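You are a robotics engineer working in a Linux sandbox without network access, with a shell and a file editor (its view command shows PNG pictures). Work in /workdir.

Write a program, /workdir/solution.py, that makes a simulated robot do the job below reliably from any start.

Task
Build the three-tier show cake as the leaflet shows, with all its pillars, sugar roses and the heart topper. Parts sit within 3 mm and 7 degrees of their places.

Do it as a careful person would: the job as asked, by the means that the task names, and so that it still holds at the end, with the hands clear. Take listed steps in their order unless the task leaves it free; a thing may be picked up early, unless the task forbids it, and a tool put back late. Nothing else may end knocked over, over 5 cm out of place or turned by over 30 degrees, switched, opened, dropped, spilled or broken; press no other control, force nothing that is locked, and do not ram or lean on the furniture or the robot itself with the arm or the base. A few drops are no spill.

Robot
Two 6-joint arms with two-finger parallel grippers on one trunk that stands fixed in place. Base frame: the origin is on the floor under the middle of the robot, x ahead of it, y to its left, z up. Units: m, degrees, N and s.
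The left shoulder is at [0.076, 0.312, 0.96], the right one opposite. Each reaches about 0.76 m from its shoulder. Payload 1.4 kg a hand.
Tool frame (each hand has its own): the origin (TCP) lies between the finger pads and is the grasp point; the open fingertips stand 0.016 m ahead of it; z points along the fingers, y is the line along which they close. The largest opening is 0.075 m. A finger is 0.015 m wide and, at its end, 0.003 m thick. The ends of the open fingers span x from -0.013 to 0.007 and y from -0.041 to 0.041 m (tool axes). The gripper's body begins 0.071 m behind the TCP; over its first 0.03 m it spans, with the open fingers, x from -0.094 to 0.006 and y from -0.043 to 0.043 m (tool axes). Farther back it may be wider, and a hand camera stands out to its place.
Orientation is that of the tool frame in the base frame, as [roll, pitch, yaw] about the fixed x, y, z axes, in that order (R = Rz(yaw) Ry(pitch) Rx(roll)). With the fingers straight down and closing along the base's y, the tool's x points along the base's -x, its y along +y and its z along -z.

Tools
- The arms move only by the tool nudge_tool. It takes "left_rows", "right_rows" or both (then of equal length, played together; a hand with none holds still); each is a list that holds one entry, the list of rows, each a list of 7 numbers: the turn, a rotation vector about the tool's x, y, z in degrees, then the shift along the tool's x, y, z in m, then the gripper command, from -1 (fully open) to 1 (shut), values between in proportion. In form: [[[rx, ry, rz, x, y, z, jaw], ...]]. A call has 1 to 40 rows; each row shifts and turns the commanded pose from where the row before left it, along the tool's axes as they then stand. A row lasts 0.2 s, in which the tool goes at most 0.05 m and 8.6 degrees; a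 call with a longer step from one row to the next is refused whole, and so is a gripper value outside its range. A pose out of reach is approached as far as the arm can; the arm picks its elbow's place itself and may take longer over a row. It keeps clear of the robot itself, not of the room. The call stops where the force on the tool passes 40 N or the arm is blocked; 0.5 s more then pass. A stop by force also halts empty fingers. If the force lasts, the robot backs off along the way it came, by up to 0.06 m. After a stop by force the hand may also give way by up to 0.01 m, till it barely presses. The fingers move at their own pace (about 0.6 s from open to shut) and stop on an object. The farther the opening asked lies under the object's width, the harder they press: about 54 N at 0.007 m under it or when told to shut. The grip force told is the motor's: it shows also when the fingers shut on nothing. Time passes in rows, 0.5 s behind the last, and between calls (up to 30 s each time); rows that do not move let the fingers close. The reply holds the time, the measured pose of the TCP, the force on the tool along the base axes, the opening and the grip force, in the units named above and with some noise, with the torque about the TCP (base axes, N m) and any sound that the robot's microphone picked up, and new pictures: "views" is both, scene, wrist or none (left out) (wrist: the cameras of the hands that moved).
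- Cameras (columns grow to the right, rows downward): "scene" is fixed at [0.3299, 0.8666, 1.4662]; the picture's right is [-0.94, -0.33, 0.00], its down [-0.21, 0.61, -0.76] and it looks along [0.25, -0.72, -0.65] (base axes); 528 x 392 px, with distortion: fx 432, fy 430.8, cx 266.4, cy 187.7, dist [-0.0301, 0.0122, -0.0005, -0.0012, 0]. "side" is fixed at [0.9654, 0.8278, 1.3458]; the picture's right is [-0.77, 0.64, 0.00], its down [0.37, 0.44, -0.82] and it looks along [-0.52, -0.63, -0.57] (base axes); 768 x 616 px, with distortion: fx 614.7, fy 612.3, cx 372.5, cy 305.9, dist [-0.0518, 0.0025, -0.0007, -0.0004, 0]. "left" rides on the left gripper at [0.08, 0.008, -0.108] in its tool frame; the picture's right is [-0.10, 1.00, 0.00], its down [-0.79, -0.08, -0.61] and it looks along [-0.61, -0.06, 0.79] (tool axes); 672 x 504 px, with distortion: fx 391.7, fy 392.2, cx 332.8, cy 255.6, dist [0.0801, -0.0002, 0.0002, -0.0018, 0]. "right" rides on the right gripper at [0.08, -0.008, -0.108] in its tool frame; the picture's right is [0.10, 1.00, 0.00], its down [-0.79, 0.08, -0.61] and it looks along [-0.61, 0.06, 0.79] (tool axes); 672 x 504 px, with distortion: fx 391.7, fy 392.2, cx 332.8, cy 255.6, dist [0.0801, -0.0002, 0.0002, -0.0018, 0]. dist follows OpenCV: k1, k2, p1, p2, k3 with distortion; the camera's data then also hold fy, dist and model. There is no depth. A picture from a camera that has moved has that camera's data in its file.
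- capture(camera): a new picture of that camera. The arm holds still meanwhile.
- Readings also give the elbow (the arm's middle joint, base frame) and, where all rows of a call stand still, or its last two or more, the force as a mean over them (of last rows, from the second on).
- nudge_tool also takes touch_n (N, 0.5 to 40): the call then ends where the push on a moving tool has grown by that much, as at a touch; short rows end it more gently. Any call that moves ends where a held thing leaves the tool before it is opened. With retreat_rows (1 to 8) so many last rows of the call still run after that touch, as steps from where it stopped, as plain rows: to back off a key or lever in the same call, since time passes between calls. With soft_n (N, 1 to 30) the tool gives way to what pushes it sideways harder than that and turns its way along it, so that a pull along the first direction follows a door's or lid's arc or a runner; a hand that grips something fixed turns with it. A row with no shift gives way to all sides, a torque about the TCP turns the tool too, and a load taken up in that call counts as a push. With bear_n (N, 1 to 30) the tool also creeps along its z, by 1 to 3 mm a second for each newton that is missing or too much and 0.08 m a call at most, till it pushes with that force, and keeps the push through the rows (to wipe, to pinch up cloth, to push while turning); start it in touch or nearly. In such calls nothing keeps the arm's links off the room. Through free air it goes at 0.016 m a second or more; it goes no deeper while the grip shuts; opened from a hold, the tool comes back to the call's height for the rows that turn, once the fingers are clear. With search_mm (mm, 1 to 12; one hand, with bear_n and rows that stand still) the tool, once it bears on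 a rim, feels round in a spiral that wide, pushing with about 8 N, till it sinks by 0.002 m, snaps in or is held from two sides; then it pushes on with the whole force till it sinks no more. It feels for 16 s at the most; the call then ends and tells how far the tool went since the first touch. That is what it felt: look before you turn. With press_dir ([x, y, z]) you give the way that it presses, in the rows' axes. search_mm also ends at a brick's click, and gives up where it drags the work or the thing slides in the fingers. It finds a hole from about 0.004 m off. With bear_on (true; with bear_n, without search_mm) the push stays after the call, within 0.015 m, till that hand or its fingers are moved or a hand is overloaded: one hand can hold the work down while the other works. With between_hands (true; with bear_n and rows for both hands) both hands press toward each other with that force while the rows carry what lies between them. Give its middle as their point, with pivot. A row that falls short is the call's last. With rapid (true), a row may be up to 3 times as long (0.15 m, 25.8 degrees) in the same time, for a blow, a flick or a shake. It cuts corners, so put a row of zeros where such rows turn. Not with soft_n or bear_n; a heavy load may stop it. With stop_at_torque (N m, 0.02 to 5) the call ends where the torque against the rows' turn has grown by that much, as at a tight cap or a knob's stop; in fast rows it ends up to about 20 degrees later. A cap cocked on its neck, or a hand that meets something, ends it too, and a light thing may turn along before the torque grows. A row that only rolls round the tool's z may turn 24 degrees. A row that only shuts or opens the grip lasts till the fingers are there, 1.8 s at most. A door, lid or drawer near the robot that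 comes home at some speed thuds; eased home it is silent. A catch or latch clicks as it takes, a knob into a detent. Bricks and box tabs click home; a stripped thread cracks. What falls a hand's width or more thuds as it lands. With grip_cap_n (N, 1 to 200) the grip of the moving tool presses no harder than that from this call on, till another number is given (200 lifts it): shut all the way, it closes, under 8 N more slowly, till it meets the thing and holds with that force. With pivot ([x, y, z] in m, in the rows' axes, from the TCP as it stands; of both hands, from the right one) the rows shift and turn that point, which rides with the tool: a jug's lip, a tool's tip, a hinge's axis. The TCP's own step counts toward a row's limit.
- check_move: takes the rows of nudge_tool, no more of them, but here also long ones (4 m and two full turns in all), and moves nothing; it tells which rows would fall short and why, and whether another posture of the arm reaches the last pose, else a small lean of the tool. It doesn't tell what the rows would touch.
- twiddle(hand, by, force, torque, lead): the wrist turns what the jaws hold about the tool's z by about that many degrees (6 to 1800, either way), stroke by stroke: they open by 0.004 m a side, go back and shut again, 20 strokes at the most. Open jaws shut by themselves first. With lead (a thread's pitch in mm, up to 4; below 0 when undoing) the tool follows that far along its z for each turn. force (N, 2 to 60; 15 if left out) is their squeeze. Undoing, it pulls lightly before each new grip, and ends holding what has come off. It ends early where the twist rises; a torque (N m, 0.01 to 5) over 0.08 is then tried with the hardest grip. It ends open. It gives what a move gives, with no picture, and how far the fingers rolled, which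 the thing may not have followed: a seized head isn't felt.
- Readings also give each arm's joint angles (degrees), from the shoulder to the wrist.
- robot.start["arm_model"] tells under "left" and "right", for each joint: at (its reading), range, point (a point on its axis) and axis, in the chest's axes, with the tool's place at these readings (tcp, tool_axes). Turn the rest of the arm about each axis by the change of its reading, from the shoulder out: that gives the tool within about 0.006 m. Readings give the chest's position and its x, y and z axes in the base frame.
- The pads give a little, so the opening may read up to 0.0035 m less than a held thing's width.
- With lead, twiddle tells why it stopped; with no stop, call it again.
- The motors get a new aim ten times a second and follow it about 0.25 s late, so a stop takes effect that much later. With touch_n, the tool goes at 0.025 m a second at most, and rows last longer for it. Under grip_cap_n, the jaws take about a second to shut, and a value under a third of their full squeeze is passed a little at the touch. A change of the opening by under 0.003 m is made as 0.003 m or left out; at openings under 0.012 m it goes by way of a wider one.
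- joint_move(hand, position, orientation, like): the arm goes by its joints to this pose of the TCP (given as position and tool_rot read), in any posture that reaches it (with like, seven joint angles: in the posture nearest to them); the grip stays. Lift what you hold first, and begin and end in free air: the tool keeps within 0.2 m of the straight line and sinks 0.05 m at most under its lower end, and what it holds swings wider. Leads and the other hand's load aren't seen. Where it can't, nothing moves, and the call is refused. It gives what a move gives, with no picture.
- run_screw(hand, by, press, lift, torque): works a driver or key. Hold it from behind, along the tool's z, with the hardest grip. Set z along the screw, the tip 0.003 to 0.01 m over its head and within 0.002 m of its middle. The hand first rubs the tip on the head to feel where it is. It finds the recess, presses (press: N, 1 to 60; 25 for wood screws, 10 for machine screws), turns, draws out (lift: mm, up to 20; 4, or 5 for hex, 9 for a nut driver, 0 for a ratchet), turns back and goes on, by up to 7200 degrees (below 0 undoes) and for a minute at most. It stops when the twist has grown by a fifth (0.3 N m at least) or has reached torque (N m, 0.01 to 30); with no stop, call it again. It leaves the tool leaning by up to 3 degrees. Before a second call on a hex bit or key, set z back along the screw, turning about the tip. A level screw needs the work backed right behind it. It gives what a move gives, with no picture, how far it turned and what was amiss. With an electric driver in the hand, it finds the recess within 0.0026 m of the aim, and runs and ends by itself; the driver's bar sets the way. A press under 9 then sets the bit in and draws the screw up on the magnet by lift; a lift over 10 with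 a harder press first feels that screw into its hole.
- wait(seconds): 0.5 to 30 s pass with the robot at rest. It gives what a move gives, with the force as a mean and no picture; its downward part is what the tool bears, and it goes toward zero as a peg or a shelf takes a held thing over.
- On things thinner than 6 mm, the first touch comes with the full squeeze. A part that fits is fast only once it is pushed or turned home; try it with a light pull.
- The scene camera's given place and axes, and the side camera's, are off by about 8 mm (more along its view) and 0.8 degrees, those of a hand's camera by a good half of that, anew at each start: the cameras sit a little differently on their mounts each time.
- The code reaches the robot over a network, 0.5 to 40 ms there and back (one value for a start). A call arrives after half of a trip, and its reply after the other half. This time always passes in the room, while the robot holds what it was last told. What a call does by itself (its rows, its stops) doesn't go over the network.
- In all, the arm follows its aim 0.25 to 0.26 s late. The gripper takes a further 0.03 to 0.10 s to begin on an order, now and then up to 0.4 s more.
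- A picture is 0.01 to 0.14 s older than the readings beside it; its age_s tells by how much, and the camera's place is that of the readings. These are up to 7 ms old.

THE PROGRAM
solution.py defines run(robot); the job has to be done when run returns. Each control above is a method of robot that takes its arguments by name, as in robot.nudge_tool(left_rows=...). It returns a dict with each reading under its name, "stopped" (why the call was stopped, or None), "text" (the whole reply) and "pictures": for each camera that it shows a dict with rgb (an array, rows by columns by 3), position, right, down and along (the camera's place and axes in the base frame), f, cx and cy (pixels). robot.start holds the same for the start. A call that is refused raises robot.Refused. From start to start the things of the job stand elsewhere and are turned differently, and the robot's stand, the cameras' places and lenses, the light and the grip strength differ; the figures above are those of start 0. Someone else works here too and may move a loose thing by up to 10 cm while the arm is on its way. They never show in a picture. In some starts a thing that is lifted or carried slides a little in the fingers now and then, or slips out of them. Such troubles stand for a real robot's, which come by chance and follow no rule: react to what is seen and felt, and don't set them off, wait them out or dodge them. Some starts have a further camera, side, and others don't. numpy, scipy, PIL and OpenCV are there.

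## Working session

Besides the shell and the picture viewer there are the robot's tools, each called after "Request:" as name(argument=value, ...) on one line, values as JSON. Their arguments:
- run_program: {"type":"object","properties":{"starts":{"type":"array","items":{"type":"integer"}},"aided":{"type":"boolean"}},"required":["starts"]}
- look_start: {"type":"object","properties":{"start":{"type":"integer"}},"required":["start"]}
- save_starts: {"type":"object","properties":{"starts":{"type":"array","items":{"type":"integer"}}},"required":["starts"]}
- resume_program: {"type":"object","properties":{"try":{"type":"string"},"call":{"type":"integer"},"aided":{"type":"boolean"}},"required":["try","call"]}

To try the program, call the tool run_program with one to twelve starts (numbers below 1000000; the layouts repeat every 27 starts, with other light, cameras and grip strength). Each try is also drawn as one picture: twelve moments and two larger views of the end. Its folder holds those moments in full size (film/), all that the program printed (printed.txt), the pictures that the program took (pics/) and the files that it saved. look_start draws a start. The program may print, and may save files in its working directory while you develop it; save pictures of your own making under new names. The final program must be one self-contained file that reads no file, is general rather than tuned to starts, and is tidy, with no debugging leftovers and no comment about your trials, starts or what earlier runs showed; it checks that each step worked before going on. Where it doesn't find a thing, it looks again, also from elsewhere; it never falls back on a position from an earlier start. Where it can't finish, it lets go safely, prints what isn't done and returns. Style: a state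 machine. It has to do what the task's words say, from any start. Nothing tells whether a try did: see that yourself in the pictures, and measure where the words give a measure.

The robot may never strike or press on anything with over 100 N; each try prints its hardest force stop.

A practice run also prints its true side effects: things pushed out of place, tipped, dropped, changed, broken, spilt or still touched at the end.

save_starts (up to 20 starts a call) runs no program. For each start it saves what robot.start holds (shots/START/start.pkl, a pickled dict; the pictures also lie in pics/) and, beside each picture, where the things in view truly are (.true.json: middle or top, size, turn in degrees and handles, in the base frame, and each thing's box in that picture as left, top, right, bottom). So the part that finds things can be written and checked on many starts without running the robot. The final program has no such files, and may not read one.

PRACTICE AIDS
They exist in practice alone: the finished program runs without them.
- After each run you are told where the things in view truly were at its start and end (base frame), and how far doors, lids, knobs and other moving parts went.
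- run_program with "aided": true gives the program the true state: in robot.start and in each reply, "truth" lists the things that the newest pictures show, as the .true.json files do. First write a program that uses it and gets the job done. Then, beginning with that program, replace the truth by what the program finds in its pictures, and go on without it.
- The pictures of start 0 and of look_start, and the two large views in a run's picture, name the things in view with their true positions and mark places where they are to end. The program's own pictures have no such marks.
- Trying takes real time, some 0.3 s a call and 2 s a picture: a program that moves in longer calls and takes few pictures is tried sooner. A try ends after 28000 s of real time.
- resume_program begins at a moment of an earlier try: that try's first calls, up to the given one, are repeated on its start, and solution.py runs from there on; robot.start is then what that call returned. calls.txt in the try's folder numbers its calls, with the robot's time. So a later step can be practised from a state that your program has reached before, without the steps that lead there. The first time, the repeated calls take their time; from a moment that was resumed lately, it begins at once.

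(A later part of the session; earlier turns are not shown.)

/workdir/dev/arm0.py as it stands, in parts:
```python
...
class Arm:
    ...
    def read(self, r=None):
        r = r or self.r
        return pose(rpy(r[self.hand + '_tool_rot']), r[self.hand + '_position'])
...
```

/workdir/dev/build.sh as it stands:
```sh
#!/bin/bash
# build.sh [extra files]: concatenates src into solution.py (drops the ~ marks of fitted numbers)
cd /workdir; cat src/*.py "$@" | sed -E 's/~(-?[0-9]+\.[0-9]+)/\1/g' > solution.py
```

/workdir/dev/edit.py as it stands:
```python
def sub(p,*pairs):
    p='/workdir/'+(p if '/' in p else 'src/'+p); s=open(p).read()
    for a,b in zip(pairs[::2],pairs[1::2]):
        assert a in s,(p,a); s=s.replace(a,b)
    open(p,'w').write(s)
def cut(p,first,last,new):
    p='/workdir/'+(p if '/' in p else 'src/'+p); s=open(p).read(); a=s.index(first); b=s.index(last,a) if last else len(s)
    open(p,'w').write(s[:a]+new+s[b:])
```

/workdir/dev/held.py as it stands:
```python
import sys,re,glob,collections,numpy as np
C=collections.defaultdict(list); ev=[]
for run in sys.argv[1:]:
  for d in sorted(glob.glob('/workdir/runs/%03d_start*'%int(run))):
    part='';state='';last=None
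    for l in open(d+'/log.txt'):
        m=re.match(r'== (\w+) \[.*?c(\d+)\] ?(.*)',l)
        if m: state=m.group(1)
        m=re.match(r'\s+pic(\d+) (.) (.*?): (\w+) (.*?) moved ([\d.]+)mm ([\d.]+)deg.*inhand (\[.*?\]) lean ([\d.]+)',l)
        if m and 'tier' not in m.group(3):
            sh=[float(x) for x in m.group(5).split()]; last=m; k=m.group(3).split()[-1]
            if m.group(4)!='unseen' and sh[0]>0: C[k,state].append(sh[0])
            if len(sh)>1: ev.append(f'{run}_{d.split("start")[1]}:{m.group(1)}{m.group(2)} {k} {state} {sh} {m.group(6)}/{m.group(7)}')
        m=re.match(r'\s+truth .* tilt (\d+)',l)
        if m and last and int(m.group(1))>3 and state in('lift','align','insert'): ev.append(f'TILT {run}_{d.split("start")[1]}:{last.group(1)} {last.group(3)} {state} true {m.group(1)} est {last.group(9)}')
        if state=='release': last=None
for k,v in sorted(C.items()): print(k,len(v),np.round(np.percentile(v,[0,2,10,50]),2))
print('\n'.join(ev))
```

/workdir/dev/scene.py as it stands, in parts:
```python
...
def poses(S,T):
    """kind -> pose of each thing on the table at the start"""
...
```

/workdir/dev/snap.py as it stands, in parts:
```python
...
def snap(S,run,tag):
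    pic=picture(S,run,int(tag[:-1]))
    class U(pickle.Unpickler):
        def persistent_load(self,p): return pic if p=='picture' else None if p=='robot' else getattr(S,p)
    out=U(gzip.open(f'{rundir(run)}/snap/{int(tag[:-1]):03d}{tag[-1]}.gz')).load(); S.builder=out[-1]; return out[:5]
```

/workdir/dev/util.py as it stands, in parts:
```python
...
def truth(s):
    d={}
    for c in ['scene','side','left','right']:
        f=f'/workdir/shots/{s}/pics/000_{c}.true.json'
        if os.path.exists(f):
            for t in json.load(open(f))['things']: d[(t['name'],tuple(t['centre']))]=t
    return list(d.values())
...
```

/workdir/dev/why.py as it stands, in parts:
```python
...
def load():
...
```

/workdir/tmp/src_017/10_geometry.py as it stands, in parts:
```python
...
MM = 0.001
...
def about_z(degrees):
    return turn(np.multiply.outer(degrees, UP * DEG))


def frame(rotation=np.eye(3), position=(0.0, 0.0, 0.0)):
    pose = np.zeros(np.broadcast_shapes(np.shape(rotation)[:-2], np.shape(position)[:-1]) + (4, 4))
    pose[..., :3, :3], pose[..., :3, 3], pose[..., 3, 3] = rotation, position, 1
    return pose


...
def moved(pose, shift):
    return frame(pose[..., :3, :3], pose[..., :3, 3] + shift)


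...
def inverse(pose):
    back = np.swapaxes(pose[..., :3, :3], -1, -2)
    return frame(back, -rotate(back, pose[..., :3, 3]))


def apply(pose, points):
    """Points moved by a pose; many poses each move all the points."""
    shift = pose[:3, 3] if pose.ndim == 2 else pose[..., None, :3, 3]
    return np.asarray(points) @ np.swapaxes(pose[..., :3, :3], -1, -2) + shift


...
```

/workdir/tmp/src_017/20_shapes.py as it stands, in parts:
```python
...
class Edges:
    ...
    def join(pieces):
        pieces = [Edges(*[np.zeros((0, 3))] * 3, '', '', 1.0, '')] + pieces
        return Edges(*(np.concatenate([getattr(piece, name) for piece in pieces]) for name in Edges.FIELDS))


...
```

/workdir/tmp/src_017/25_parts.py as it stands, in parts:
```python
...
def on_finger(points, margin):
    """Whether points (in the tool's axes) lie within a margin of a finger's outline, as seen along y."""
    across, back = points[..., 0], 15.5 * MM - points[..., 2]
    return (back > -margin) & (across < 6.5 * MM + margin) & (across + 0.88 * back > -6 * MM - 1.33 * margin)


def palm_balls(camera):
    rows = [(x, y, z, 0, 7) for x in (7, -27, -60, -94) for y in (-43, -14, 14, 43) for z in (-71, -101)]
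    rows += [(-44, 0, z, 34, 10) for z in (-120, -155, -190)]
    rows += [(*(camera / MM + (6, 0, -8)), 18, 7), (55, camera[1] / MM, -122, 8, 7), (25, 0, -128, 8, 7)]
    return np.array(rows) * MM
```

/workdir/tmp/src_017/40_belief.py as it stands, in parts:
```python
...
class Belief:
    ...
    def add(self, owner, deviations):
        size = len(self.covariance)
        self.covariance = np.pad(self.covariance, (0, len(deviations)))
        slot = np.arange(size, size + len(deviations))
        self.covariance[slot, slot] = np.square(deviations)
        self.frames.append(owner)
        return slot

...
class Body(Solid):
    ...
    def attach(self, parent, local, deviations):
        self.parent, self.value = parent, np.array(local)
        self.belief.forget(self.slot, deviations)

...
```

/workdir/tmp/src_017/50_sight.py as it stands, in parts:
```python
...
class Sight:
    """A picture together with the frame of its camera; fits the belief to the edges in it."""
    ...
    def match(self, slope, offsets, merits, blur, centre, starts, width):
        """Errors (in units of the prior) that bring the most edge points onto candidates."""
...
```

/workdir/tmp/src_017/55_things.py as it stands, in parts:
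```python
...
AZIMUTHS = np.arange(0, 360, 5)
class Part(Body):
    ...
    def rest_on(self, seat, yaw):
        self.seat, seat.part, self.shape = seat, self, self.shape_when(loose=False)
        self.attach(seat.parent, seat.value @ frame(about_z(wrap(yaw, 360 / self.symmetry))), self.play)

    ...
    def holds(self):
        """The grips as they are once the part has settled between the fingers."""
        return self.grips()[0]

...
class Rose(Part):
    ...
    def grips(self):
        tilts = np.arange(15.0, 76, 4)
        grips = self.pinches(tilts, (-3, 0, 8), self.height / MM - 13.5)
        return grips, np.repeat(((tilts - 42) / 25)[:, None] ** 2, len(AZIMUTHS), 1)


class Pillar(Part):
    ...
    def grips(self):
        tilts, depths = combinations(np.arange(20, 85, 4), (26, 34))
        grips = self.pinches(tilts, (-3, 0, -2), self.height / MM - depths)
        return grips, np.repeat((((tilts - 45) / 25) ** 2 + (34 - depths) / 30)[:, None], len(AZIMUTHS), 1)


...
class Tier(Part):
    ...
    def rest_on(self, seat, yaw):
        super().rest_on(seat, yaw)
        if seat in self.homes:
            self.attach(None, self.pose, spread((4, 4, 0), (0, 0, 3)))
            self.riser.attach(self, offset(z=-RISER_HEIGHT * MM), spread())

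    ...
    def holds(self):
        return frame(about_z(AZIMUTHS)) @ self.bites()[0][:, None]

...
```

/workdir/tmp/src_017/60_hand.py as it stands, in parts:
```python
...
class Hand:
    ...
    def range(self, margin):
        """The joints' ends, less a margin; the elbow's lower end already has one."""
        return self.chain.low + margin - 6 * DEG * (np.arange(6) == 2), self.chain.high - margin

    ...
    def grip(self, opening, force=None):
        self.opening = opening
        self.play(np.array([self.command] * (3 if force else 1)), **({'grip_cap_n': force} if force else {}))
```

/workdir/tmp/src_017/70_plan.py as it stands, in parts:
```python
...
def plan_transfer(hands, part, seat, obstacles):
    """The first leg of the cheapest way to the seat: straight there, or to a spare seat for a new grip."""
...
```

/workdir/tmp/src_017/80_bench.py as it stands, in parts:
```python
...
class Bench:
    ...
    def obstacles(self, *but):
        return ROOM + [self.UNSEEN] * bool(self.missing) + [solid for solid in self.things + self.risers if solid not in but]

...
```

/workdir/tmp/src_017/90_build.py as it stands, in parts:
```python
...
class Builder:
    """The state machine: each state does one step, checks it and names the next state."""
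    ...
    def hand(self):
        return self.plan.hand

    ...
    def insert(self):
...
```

View /workdir/tmp/o.png

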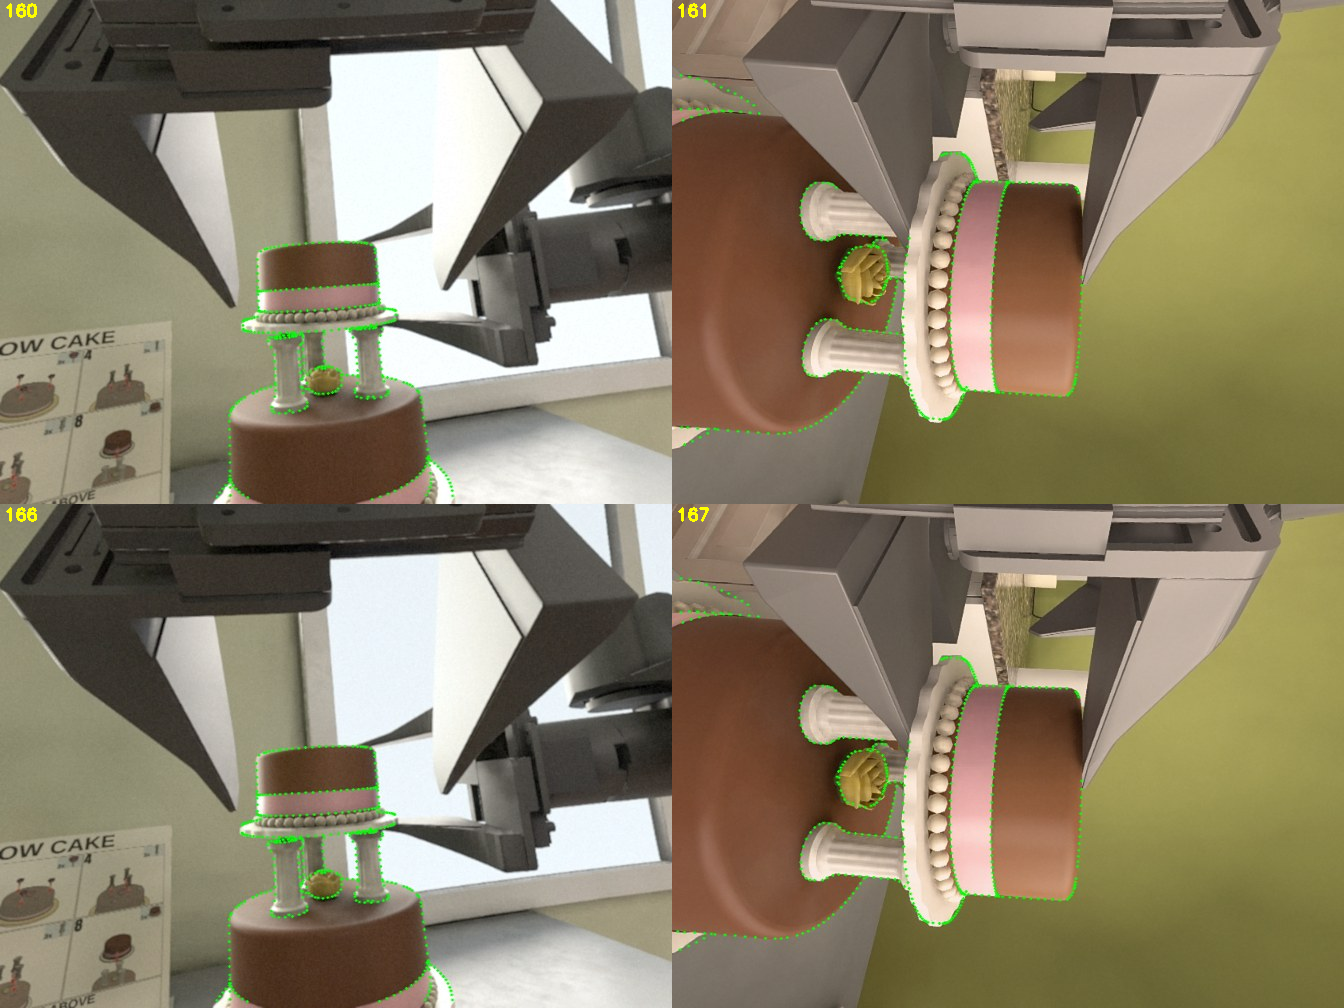

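```bash
cd /workdir && cat dev/snap.py; cat dev/lib.py; cat > dev/q11.py <<'E'
from snap import *
import glob,re
for run in sorted(glob.glob(f'runs/{sys.argv[1]}_start*')):
    lines=open(run+'/log.txt').read().split('\n'); out=[]; last=None; seen=set()
    for l in lines:
        m=re.match(r'\s+pic(\d+) . (medium|small) tier: ok.*inhand',l)
        if m: last=m
        if l.startswith('== reach'): key=l
        if l.startswith('== insert') and last and ' tier ' in key and key not in seen:
            seen.add(key)
            b,sight,thing,doubts,more,B=snap(f'{run}/snap/{int(last.group(1)):03d}h.gz')
            def d(v):
                p=S.apply(v,thing.peg_tips); x,back=p[:,0],.0155-p[:,2]
                poly=np.array([(6.5,0),(-6,0),(-6-.88*80,80),(6.5,80)],np.float32)
                return [round(-cv2.pointPolygonTest(poly,(float(a*1e3),float(c*1e3)),True),1) for a,c in zip(x,back)]
            out.append(f"{thing.name[:3]}>{B.plan.seat.name[:3]} plan {d(S.inverse(B.plan.hold))} real {d(thing.value)} at {np.round(S.inverse(B.plan.hold)[:3,3]*1e3,1)[[0,2]]} {np.round(thing.value[:3,3]*1e3,1)[[0,2]]}")
    print(run[5:],'\n    '.join(['']+out))
E
python3 dev/q11.py 017 2>&1 | tail -50
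```

```text
import os; os.environ['OMP_NUM_THREADS']='1'; os.environ['OPENBLAS_NUM_THREADS']='1'
from lib import *
import gzip,io,time
np.set_printoptions(precision=2,suppress=True,linewidth=200)
def rundir(run): return '/workdir/runs/%03d_start%s'%(int(run.split('_')[0]),run.split('_')[1])
def picture(S,run,n):
    d=rundir(run); rec=pickle.load(open(d+'/rec.pkl','rb')); caps=[r for r in rec if r[0]=='capture']; name,kw,r=caps[n-1]
    files=sorted(f for f in glob.glob(d+'/pics/*.png')+glob.glob(d+'/pics/*.jpg') if not os.path.basename(f).startswith('000'))
    assert len(files)==len(caps),(len(files),len(caps))
    return S.Picture(dict(r['pictures'][kw['camera']],rgb=np.array(Image.open(files[n-1]).convert('RGB'))))
def snap(S,run,tag):
    pic=picture(S,run,int(tag[:-1]))
    class U(pickle.Unpickler):
        def persistent_load(self,p): return pic if p=='picture' else None if p=='robot' else getattr(S,p)
    out=U(gzip.open(f'{rundir(run)}/snap/{int(tag[:-1]):03d}{tag[-1]}.gz')).load(); S.builder=out[-1]; return out[:5]
import sys,re,glob,types,json,pickle,os
sys.path.insert(0,'/workdir/dev')
import numpy as np, cv2
from PIL import Image
from util import loadpic, grid, truth
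TAG=re.compile(r'~(-?\d+\.\d+)')
def source(values=None, files=None):
    text=''.join(open(f).read() for f in files or sorted(glob.glob('/workdir/src/*.py')))
    it=iter(values) if values is not None else None
    return TAG.sub(lambda m: '(%r)'%float(next(it)) if it else m.group(1), text)
def load(values=None, files=None):
    m=types.ModuleType('sol'); exec(compile(source(values,files),'sol','exec'),m.__dict__); return m
def overlay(S,sight,bodies,zoom=1,box=None,flip=True,gamma=.7,spacing=5.0):
    im=(255*(sight.picture.rgb/255.)**gamma).astype(np.uint8)
    im=cv2.resize(im,None,fx=zoom,fy=zoom,interpolation=cv2.INTER_CUBIC)
    for b in bodies:
        e=sight.edges(b,spacing)
        for p in sight.pixels(e.points):
            q=(p+.5)*zoom-.5; cv2.circle(im,(int(round(q[0]*4)),int(round(q[1]*4))),3,(0,255,0),-1,cv2.LINE_AA,2)
    if flip and im.shape[1]==int(672*zoom): im=im[::-1,::-1]
    if box: im=im[int(box[1]*zoom):int(box[3]*zoom),int(box[0]*zoom):int(box[2]*zoom)]
    return im
Traceback (most recent call last):
  File "/workdir/dev/q11.py", line 11, in <module>
    b,sight,thing,doubts,more,B=snap(f'{run}/snap/{int(last.group(1)):03d}h.gz')
                                ~~~~^^^^^^^^^^^^^^^^^^^^^^^^^^^^^^^^^^^^^^^^^^^^
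TypeError: snap() missing 2 required positional arguments: 'run' and 'tag'
```

```bash
cd /workdir && sed -i "s|b,sight,thing,doubts,more,B=snap(.*|b,sight,thing,doubts,more=snap(S,run[5:].replace('start',''),last.group(1)+'h'); B=S.builder|; s|^import glob,re|import glob,re; S=load()|" dev/q11.py && python3 dev/q11.py 017 2>&1 | tail -50
```

```text
017_start12 
    med>med plan [90.5, 17.6, 62.3] real [91.3, 18.8, 62.2] at [-20.   60.4] [-20.5  60.4]
    sma>sma plan [61.4, 8.3, 42.7] real [60.4, 7.4, 42.0] at [-10.   46.2] [-10.2  44.6]
    sma>sma plan [61.6, 40.6, 10.2] real [61.4, 41.7, 9.3] at [-5.  46.5] [-3.7 46.1]
    sma>sma plan [61.4, 8.3, 42.7] real [62.0, 9.0, 42.7] at [-10.   46.2] [-10.8  45.9]
    sma>sma plan [62.3, 11.0, 40.3] real [61.4, 9.9, 40.4] at [-10.   46.2] [-9.1 45.2]
017_start17 
    med>med plan [90.7, 45.9, 24.4] real [90.4, 45.6, 23.6] at [-40.   47.9] [-41.5  45.9]
    sma>sma plan [62.3, 39.1, 12.2] real [63.1, 39.8, 12.9] at [ 0.  46.5] [ 0.2 46.6]
017_start22 
    med>med plan [66.3, 17.5, 87.8] real [66.1, 17.0, 87.3] at [20.  60.4] [19.6 59.4]
    sma>sma plan [64.7, 35.6, 19.2] real [64.9, 35.9, 19.3] at [10.  46.2] [10.4 45.8]
017_start23 
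    med>med plan [70.6, 14.0, 87.4] real [71.5, 15.0, 88.7] at [40.  47.9] [41.3 48.2]
    sma>sma plan [38.1, 62.8, 17.8] real [38.6, 62.9, 17.3] at [10.  46.2] [ 9.5 45.6]
017_start24 
    med>med plan [92.6, 34.0, 36.5] real [92.0, 34.1, 35.9] at [-40.   47.9] [-39.2  47.3]
    sma>sma plan [62.3, 39.1, 12.2] real [62.4, 39.4, 12.3] at [ 0.  46.5] [ 0.4 45.9]
017_start25 
    med>med plan [88.5, 53.9, 16.7] real [88.9, 55.1, 16.5] at [-40.   47.9] [-41.1  47.3]
    sma>sma plan [62.3, 39.1, 12.2] real [63.3, 38.5, 14.3] at [ 0.  46.5] [-1.3 46.4]
017_start26 
    med>med plan [61.8, 18.0, 88.5] real [63.0, 17.2, 88.8] at [ 0.  62.5] [-0.9 62.4]
    sma>sma plan [62.1, 15.1, 40.5] real [62.2, 15.3, 40.6] at [10.  46.2] [10.3 45.5]
017_start3 
    med>med plan [88.6, 17.5, 61.5] real [89.0, 17.2, 62.6] at [ 0.  62.5] [ 1.6 62.4]
    sma>sma plan [64.4, 31.9, 21.1] real [64.5, 32.7, 20.7] at [ 0.  46.5] [ 0.5 46. ]
017_start4 
    med>med plan [92.9, 47.1, 33.6] real [92.3, 46.9, 33.0] at [-20.   60.4] [-20.4  59.1]
    sma>sma plan [64.9, 26.8, 26.8] real [65.2, 27.1, 27.1] at [ 0.  46.5] [-0.4 46.1]
017_start5 
    med>med plan [93.0, 30.2, 40.5] real [92.1, 29.8, 39.9] at [-40.   47.9] [-39.1  47.1]
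    sma>sma plan [62.2, 39.5, 13.3] real [61.4, 39.7, 12.2] at [ 0.  46.5] [-0.7 45.7]
017_start8 
    med>med plan [92.6, 34.0, 36.5] real [92.2, 34.9, 34.8] at [-40.   47.9] [-40.2  46.8]
    sma>sma plan [62.3, 40.3, 11.0] real [63.4, 40.8, 12.2] at [-10.   46.2] [-10.4  46.5]
017_start9 
    med>med plan [70.6, 14.0, 87.4] real [69.8, 14.1, 87.2] at [40.  47.9] [40.3 46.4]
    sma>sma plan [62.3, 40.3, 11.0] real [63.5, 39.9, 12.8] at [-10.   46.2] [-11.4  46.2]
```

```bash
cd /workdir && cat dev/edit.py; cat dev/scene.py; grep -n on_finger src/*; cat tmp/mock_all.txt | tail -5 | cut -c1-150
```

```text
def sub(p,*pairs):
    p='/workdir/'+(p if '/' in p else 'src/'+p); s=open(p).read()
    for a,b in zip(pairs[::2],pairs[1::2]):
        assert a in s,(p,a); s=s.replace(a,b)
    open(p,'w').write(s)
def cut(p,first,last,new):
    p='/workdir/'+(p if '/' in p else 'src/'+p); s=open(p).read(); a=s.index(first); b=s.index(last,a) if last else len(s)
    open(p,'w').write(s[:a]+new+s[b:])
from lib import *
def shapes(S):
    return dict(large=S.large_shape(),
      medium=S.tier_shape(*S.MEDIUM_SIZE,S.LONG_PILLAR_SPOTS,S.SHORT_PILLAR_SPOTS),
      small=S.tier_shape(*S.SMALL_SIZE,S.SHORT_PILLAR_SPOTS,[]),
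      long=S.pillar_shape(S.LONG_PILLAR,False),short=S.pillar_shape(S.SHORT_PILLAR,False),
      pink=S.rose_shape('pink',26,False),yellow=S.rose_shape('yellow',26,False),red=S.rose_shape('red',36,False),
      heart=S.heart_shape(False),prack=S.rack_shape(S.BIG_HOLE,[]),frack=S.rack_shape(S.SMALL_HOLE,[]),riser=S.riser_shape(),
      long_=S.pillar_shape(S.LONG_PILLAR,True),short_=S.pillar_shape(S.SHORT_PILLAR,True),
      pink_=S.rose_shape('pink',26,True),yellow_=S.rose_shape('yellow',26,True),red_=S.rose_shape('red',36,True),heart_=S.heart_shape(True),
      fAl=S.finger_shape(-1,False),fBl=S.finger_shape(1,True),fAr=S.finger_shape(1,False),fBr=S.finger_shape(-1,True))
def rigid2(A,B):
    a,b=A-A.mean(0),B-B.mean(0); th=np.arctan2((a[:,0]*b[:,1]-a[:,1]*b[:,0]).sum(),(a*b).sum())
    R=np.array([[np.cos(th),-np.sin(th)],[np.sin(th),np.cos(th)]]); return B.mean(0)-R@A.mean(0),np.degrees(th)
def poses(S,T):
    """kind -> pose of each thing on the table at the start"""
    out=[]; P=lambda c,z,yaw:S.frame(S.about_z(yaw),(c[0],c[1],z))
    for t in T:
        k=t['name'].split()[0]
        if k=='large': out.append((k,P(t['centre'],.74,t['yaw']+90)))
        if k in('medium','small'): out+= [(k,P(t['centre'],.776,t['yaw']+90)),('riser',P(t['centre'],.74,0))]
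    for rack,kinds in (('prack',['long','short']*3),('frack',['red','pink','pink','yellow','heart','pink'])):
        it=[t for t in T if t['name'].split()[0] in kinds]
        if len(it)<6: continue
        C=np.array([t['centre'][:2] for t in it]); C0=C-C.mean(0)
        idx=[np.argmin(np.linalg.norm(C0-s,axis=1)) for s in S.RACK_SPOTS]
        c,yaw=rigid2(np.array(S.RACK_SPOTS),C[idx]); R=P(c,.74,yaw); out.append((rack,R))
        for s,i in zip(S.RACK_SPOTS,idx): out.append((it[i]['name'].split()[0],R@S.offset(*s,.036)))
    return out
def build(S,SH,PS,cam,dev=(8,3),sig=.3):
    B=S.Belief(); camera=S.Body(B,'cam',None,cam,S.spread(*dev)); bodies=[]
    for k,p in PS:
        free=k in('large','medium','small','prack','frack')
        bodies.append(S.Body(B,k,None,p,S.spread((sig,sig,0),(0,0,.3)) if free else S.spread((sig,sig,0),0),SH[k]))
    return B,camera,bodies
def fingers(S,SH,B,camera,hand,gap):
    MOUNT={'left':S.frame(S.turn(np.radians([-28.45,-31.35,91.75])),[.08,.008,-.108]),'right':S.frame(S.turn(np.radians([-30.6,-27.72,81.1])),[.08,-.008,-.108])}
    s=1 if hand=='left' else -1
    tool=S.Body(B,'tool',camera,S.inverse(MOUNT[hand]),S.spread(0,0),S.PALM); 
    f=[S.Body(B,'fA'+hand[0],tool,S.offset(0,-s*gap/2,0),S.spread(),SH['fA'+hand[0]]),S.Body(B,'fB'+hand[0],tool,S.offset(0,s*gap/2,0),S.spread(),SH['fB'+hand[0]])]
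    for b in [tool]+f: b.halo=.005
    return [tool]+f
def coarse(S,sight,camera,bodies,blockers):
    score=sight.colour_score(bodies,blockers); rng=np.random.default_rng(0); best=np.zeros(3); c=camera.pose[:3,3]
    mk=lambda v:S.offset(*c)@S.frame(S.turn(v))@S.offset(*-c)
    for sg,n in((3,500),(1,150),(.4,80)):
        V=best+np.radians(sg)*rng.normal(size=(n,3)); V[0]=best
        sc=score(np.array([mk(v) for v in V])); best=V[np.argmax(sc)]
    camera.value=S.inverse(mk(best))@camera.value
    return sc.max()
src/25_parts.py:132:def on_finger(points, margin):
src/55_things.py:169:        rim = np.where(on_finger(rim, 0.0), rim[..., 2], 0).min(1)
src/55_things.py:176:        blocked = on_finger(apply(inverse(self.holds()), self.peg_tips), 8 * MM).any(-1)
18 [0.612 0.041] 271 calls 89s: [14] the cake is built
19 [0.593 0.033] 267 calls 93s: [14] the cake is built
20 [0.53  0.033] 268 calls 99s: [14] the cake is built
21 [0.584 0.023] 269 calls 98s: [14] the cake is built
22 [0.54  0.021] 265 calls 101s: [14] the cake is built
```

```bash
cd /workdir && pkill -f dev/mock.py; cat > dev/plan10.py <<'E'
"""plan10.py first last : cost of the tier and heart transfers on each layout"""
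import os; os.environ['OMP_NUM_THREADS']='1'; os.environ['OPENBLAS_NUM_THREADS']='1'
from scene import *
def setup(s,shift=(0,0),which='large tier'):
    S=load()
    for s in (s,s+27):
        if s>=40: return None
        T=truth(s)
        true={dict(large='large tier',prack='pillar rack',frack='flower rack',medium='medium tier',small='small tier').get(k):p for k,p in poses(S,T)}
        if all(k in true for k in('large tier','pillar rack','flower rack','medium tier','small tier')): break
    else: return None
    true[which]=S.moved(true[which],(*shift,0))
    class R: start=pickle.load(open(f'/workdir/shots/{s}/start.pkl','rb'))
    S.Sight.fit=lambda *a,**k:1.
    B=S.Builder(R); b=B.bench; b.missing=[]
    for t in b.things:
        if t.name in true: t.value=true[t.name]
    return S,B,b
def costs(s,kinds,*a):
    r=setup(s,*a)
    if not r: return None
    S,B,b=r; out=[]
    for seat in B.seats:
        part=[p for p in b.parts if p.name==seat.name and p.seat in p.homes][0]; yaw=0
        if any(k in seat.name for k in kinds):
            p=S.plan_transfer(b.hands,part,seat,b.obstacles(part)); yaw=p.yaw
            d=S.off_finger(S.apply(S.inverse(p.hold),part.peg_tips)).min()*1e3 if 'tier' in part.name else 0
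            out.append(f'{part.name[:6]} {p.hand.side[0]} {p.cost:5.1f} t{np.degrees(np.arccos(-p.grip[2,2])):.0f} d{d:.0f}{"" if p.seat is seat else " REGRIP"}')
        part.seat.part=None
        if 'tier' in part.name: part.riser.attach(None,part.riser.pose,S.ON_TABLE)
        part.rest_on(seat,yaw)
    return ' | '.join(out)
if __name__=='__main__':
    for s in range(int(sys.argv[1]),int(sys.argv[2])): print(s,costs(s,sys.argv[3:] or ['tier']),flush=True)
E
cat > tmp/e.py <<'E'
import sys; sys.path.insert(0,'dev')
from edit import *
cut('25_parts.py','def on_finger','def palm_balls','''def off_finger(points):
    """How far points (in the tool's axes) lie outside a finger's outline, as seen along y."""
    across, back = points[..., 0], 15.5 * MM - points[..., 2]
    return np.max([-back, across - 6.5 * MM, -(across + 0.88 * back + 6 * MM) / 1.33], 0)


''')
sub('55_things.py','on_finger(rim, 0.0)','off_finger(rim) < 0',
'''        blocked = on_finger(apply(inverse(self.holds()), self.peg_tips), 8 * MM).any(-1)
        return frame(about_z(AZIMUTHS)) @ grips[:, None], cost[:, None] + np.where(blocked, np.inf, 0)
''','''        beside_caps = off_finger(apply(inverse(self.holds()), self.peg_tips)).min(-1) - Pillar.width / 2
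        crowding = np.where(beside_caps > 2 * MM, (np.maximum(8 * MM - beside_caps, 0) / (2.5 * MM)) ** 2, np.inf)
        return frame(about_z(AZIMUTHS)) @ grips[:, None], cost[:, None] + crowding
''')
E
python3 tmp/e.py; (python3 -u dev/plan10.py 0 14 > tmp/a.txt 2>&1 & python3 -u dev/plan10.py 14 27 > tmp/b.txt 2>&1; wait); cat tmp/a.txt tmp/b.txt
```

```text
0 medium l   1.5 t86 d29 | small  r   2.5 t82 d24
1 medium l   2.4 t84 d33 | small  r   0.4 t86 d22
2 medium l   9.5 t82 d20 | small  r   1.0 t84 d23
3 medium l   5.0 t84 d27 | small  r   1.5 t84 d22
4 medium l   6.3 t84 d21 | small  r   0.5 t86 d23
5 medium l   6.1 t88 d27 | small  r   3.2 t76 d20
6 medium l   6.3 t82 d23 | small  r   1.4 t82 d26
7 medium l   6.1 t88 d30 | small  r   3.6 t86 d20
8 medium l   4.5 t88 d34 | small  r   5.5 t74 d20
9 medium l   9.0 t80 d23 | small  r   1.6 t82 d20
10 medium l  11.9 t82 d27 | small  r   1.9 t82 d23
11 medium l   3.9 t88 d23 | small  r   5.1 t74 d20
12 medium l  12.2 t82 d29 | small  r   5.8 t74 d17
13 medium l   9.8 t82 d20 | small  r   0.9 t84 d20
14 medium l   5.6 t84 d26 | small  r   2.3 t80 d23
15 medium l  10.3 t82 d18 | small  r   2.6 t80 d22
16 medium l   4.4 t86 d24 | small  r   1.6 t82 d20
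17 medium l   8.4 t84 d24 | small  r   2.2 t80 d20
18 medium l   2.7 t84 d25 | small  r   1.9 t82 d23
19 medium l   3.1 t84 d38 | small  r   1.5 t82 d22
20 medium l  10.2 t86 d18 | small  r   2.7 t84 d20
21 medium l   6.8 t86 d28 | small  r   0.5 t86 d21
22 medium l   2.9 t84 d38 | small  r   0.9 t86 d20
23 medium l   5.7 t88 d23 | small  r   3.7 t80 d20
24 medium l   4.8 t86 d28 | small  r   2.5 t80 d20
25 medium l  16.3 t78 d33 | small  r   2.4 t80 d20
26 medium l   5.4 t84 d33 | small  r   2.6 t86 d22
```

```bash
cd /workdir && cat dev/rep.py; python3 dev/rep.py 017 260 | grep -v "^017_start12" | cut -c1-420; python3 dev/held.py 017 | tail -15
```

```text
import sys,re,glob,collections,numpy as np
for d in sorted(glob.glob('/workdir/runs/%03d_start*'%int(sys.argv[1]))):
    L=open(d+'/log.txt').read().split('\n'); part=''; ev=[]; rounds=0; C=collections.Counter(); state=''; pics=0; off=[]; lo=[]
    for l in L:
        m=re.match(r'== (\w+) \[.*?c(\d+)\] ?(.*)',l)
        if m:
            if state=='align' and pics>=10: ev.append(f'{part}:align{pics//2}')
            state=m.group(1); pics=0; c=m.group(2)
            if state=='reach': part=''.join(w[0] for w in m.group(3).split()[:3]).replace('htl','hL').replace('htr','hR')
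            if state in('aim_again','pull','recover','give_up','slipped','let_go'): ev.append(f'{part}:{state}@{c}')
        if re.match(r'\s+pic',l):
            n=int(re.match(r'\s+pic(\d+)',l).group(1)); mv=float(re.search(r'moved ([\d.]+)',l).group(1)); an=float(re.search(r'mm ([\d.]+)deg',l).group(1))
            if 'inhand' not in l and state=='align': pics+=1
            if state!='survey' and 'FAIL' in l: C['failH' if 'inhand' in l else 'failS']+=1
            if 'inhand' in l and 'ok' in l and (mv>4.5 or an>7): ev.append(f'{part}:slid{mv:.0f}/{an:.0f}°p{n}')
            if 'inhand' not in l and state!='survey' and mv>12: ev.append(f'{part}:moved{mv:.0f}p{n}')
            if 'inhand' not in l and state!='survey' and 'ok' in l: lo.append(float(l.split(' moved')[0].split()[-1].lstrip('r')))
        if re.search('STOPPED|SOUND|REACH|TROUBLE|Error',l): ev.append(l.strip()[:90])
        m=re.search(r'sits .* (True|False) \[.(.*?).\] off (\[.*?\]) lean ([\d.]+)',l)
        if m:
            if m.group(1)=='False': ev.append(f'{part}:nosit({m.group(2)} {m.group(3)} {m.group(4)})p{n}')
            else: off.append(np.linalg.norm(eval(m.group(3))))
    print(d.split('_')[-1],L[-2],dict(C),'minshare %.2f'%min(lo or [0]),'maxoff %.1f'%max(off or [0]),'|',' '.join(ev)[:int(sys.argv[2]) if len(sys.argv)>2 else 700])
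start12 END 12 {} minshare 0.71 maxoff 1.0 | mtl:slid5/5°p92 str:aim_again@458 str:aim_again@474 str:aim_again@495 str:aim_again@509 str:aim_again@526 str:aim_again@544 TROUBLE the small tier does not go in str:recover@544 str:aim_again@559 str:aim_again@575 str:aim_again@590 str:aim_again@606 str:aim_ag
start17 END 14 {} minshare 0.70 maxoff 0.9 | 
start22 END 14 {} minshare 0.35 maxoff 0.9 | prr:align5
start23 END 14 {} minshare 0.71 maxoff 0.8 | 
start24 END 14 {} minshare 0.58 maxoff 1.1 | prr:align5
start25 END 14 {} minshare 0.29 maxoff 0.8 | 
start26 END 14 {} minshare 0.67 maxoff 1.0 | 
start3 END 14 {} minshare 0.12 maxoff 1.2 | 
start4 END 14 {} minshare 0.77 maxoff 1.0 | 
start5 END 14 {} minshare 0.76 maxoff 1.0 | 
start8 END 14 {} minshare 0.77 maxoff 0.9 | prr:align5
start9 END 14 {} minshare 0.60 maxoff 2.6 | 
('heart', 'align') 96 [0.76 0.84 0.86 0.92]
('heart', 'insert') 21 [0.84 0.84 0.85 0.89]
('heart', 'lift') 21 [0.88 0.88 0.89 0.92]
('pillar', 'align') 308 [0.58 0.73 0.81 0.9 ]
('pillar', 'insert') 45 [0.59 0.61 0.79 0.94]
('pillar', 'lift') 72 [0.78 0.78 0.85 0.92]
('rose', 'align') 302 [0.6  0.77 0.85 0.96]
('rose', 'insert') 20 [0.94 0.94 0.94 1.  ]
('rose', 'lift') 60 [0.52 0.64 0.86 0.96]
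017_12:103R rose lift [0.52, 0.66, 0.64] 3.4/4.9
017_12:105R rose align [0.6, 0.78] 3.1/5.3
017_17:60R pillar insert [0.59, 0.59, 0.57] 0.5/0.2
017_24:114R rose lift [0.61, 0.62, 0.64] 0.7/0.8
017_4:54R pillar align [0.58, 0.58, 0.4] 0.7/0.3
017_9:65R pillar insert [0.61, 0.82] 3.6/3.5
```

```bash
cd /workdir && WRAP=1 python3 -u dev/mock.py 12 13 && dev/build.sh dev/wrap.py && rm -rf tmp/src_018 && cp -r src tmp/src_018; du -sh runs; df -h /workdir | tail -1
```

```text
12 [0.559 0.043] 256 calls 95s: [14] the cake is built; [14] placed 14/14, 419 calls, 163 pictures, 95 s
4.7G	runs
/dev/vda        252G  6.4G   75G   8% /
```

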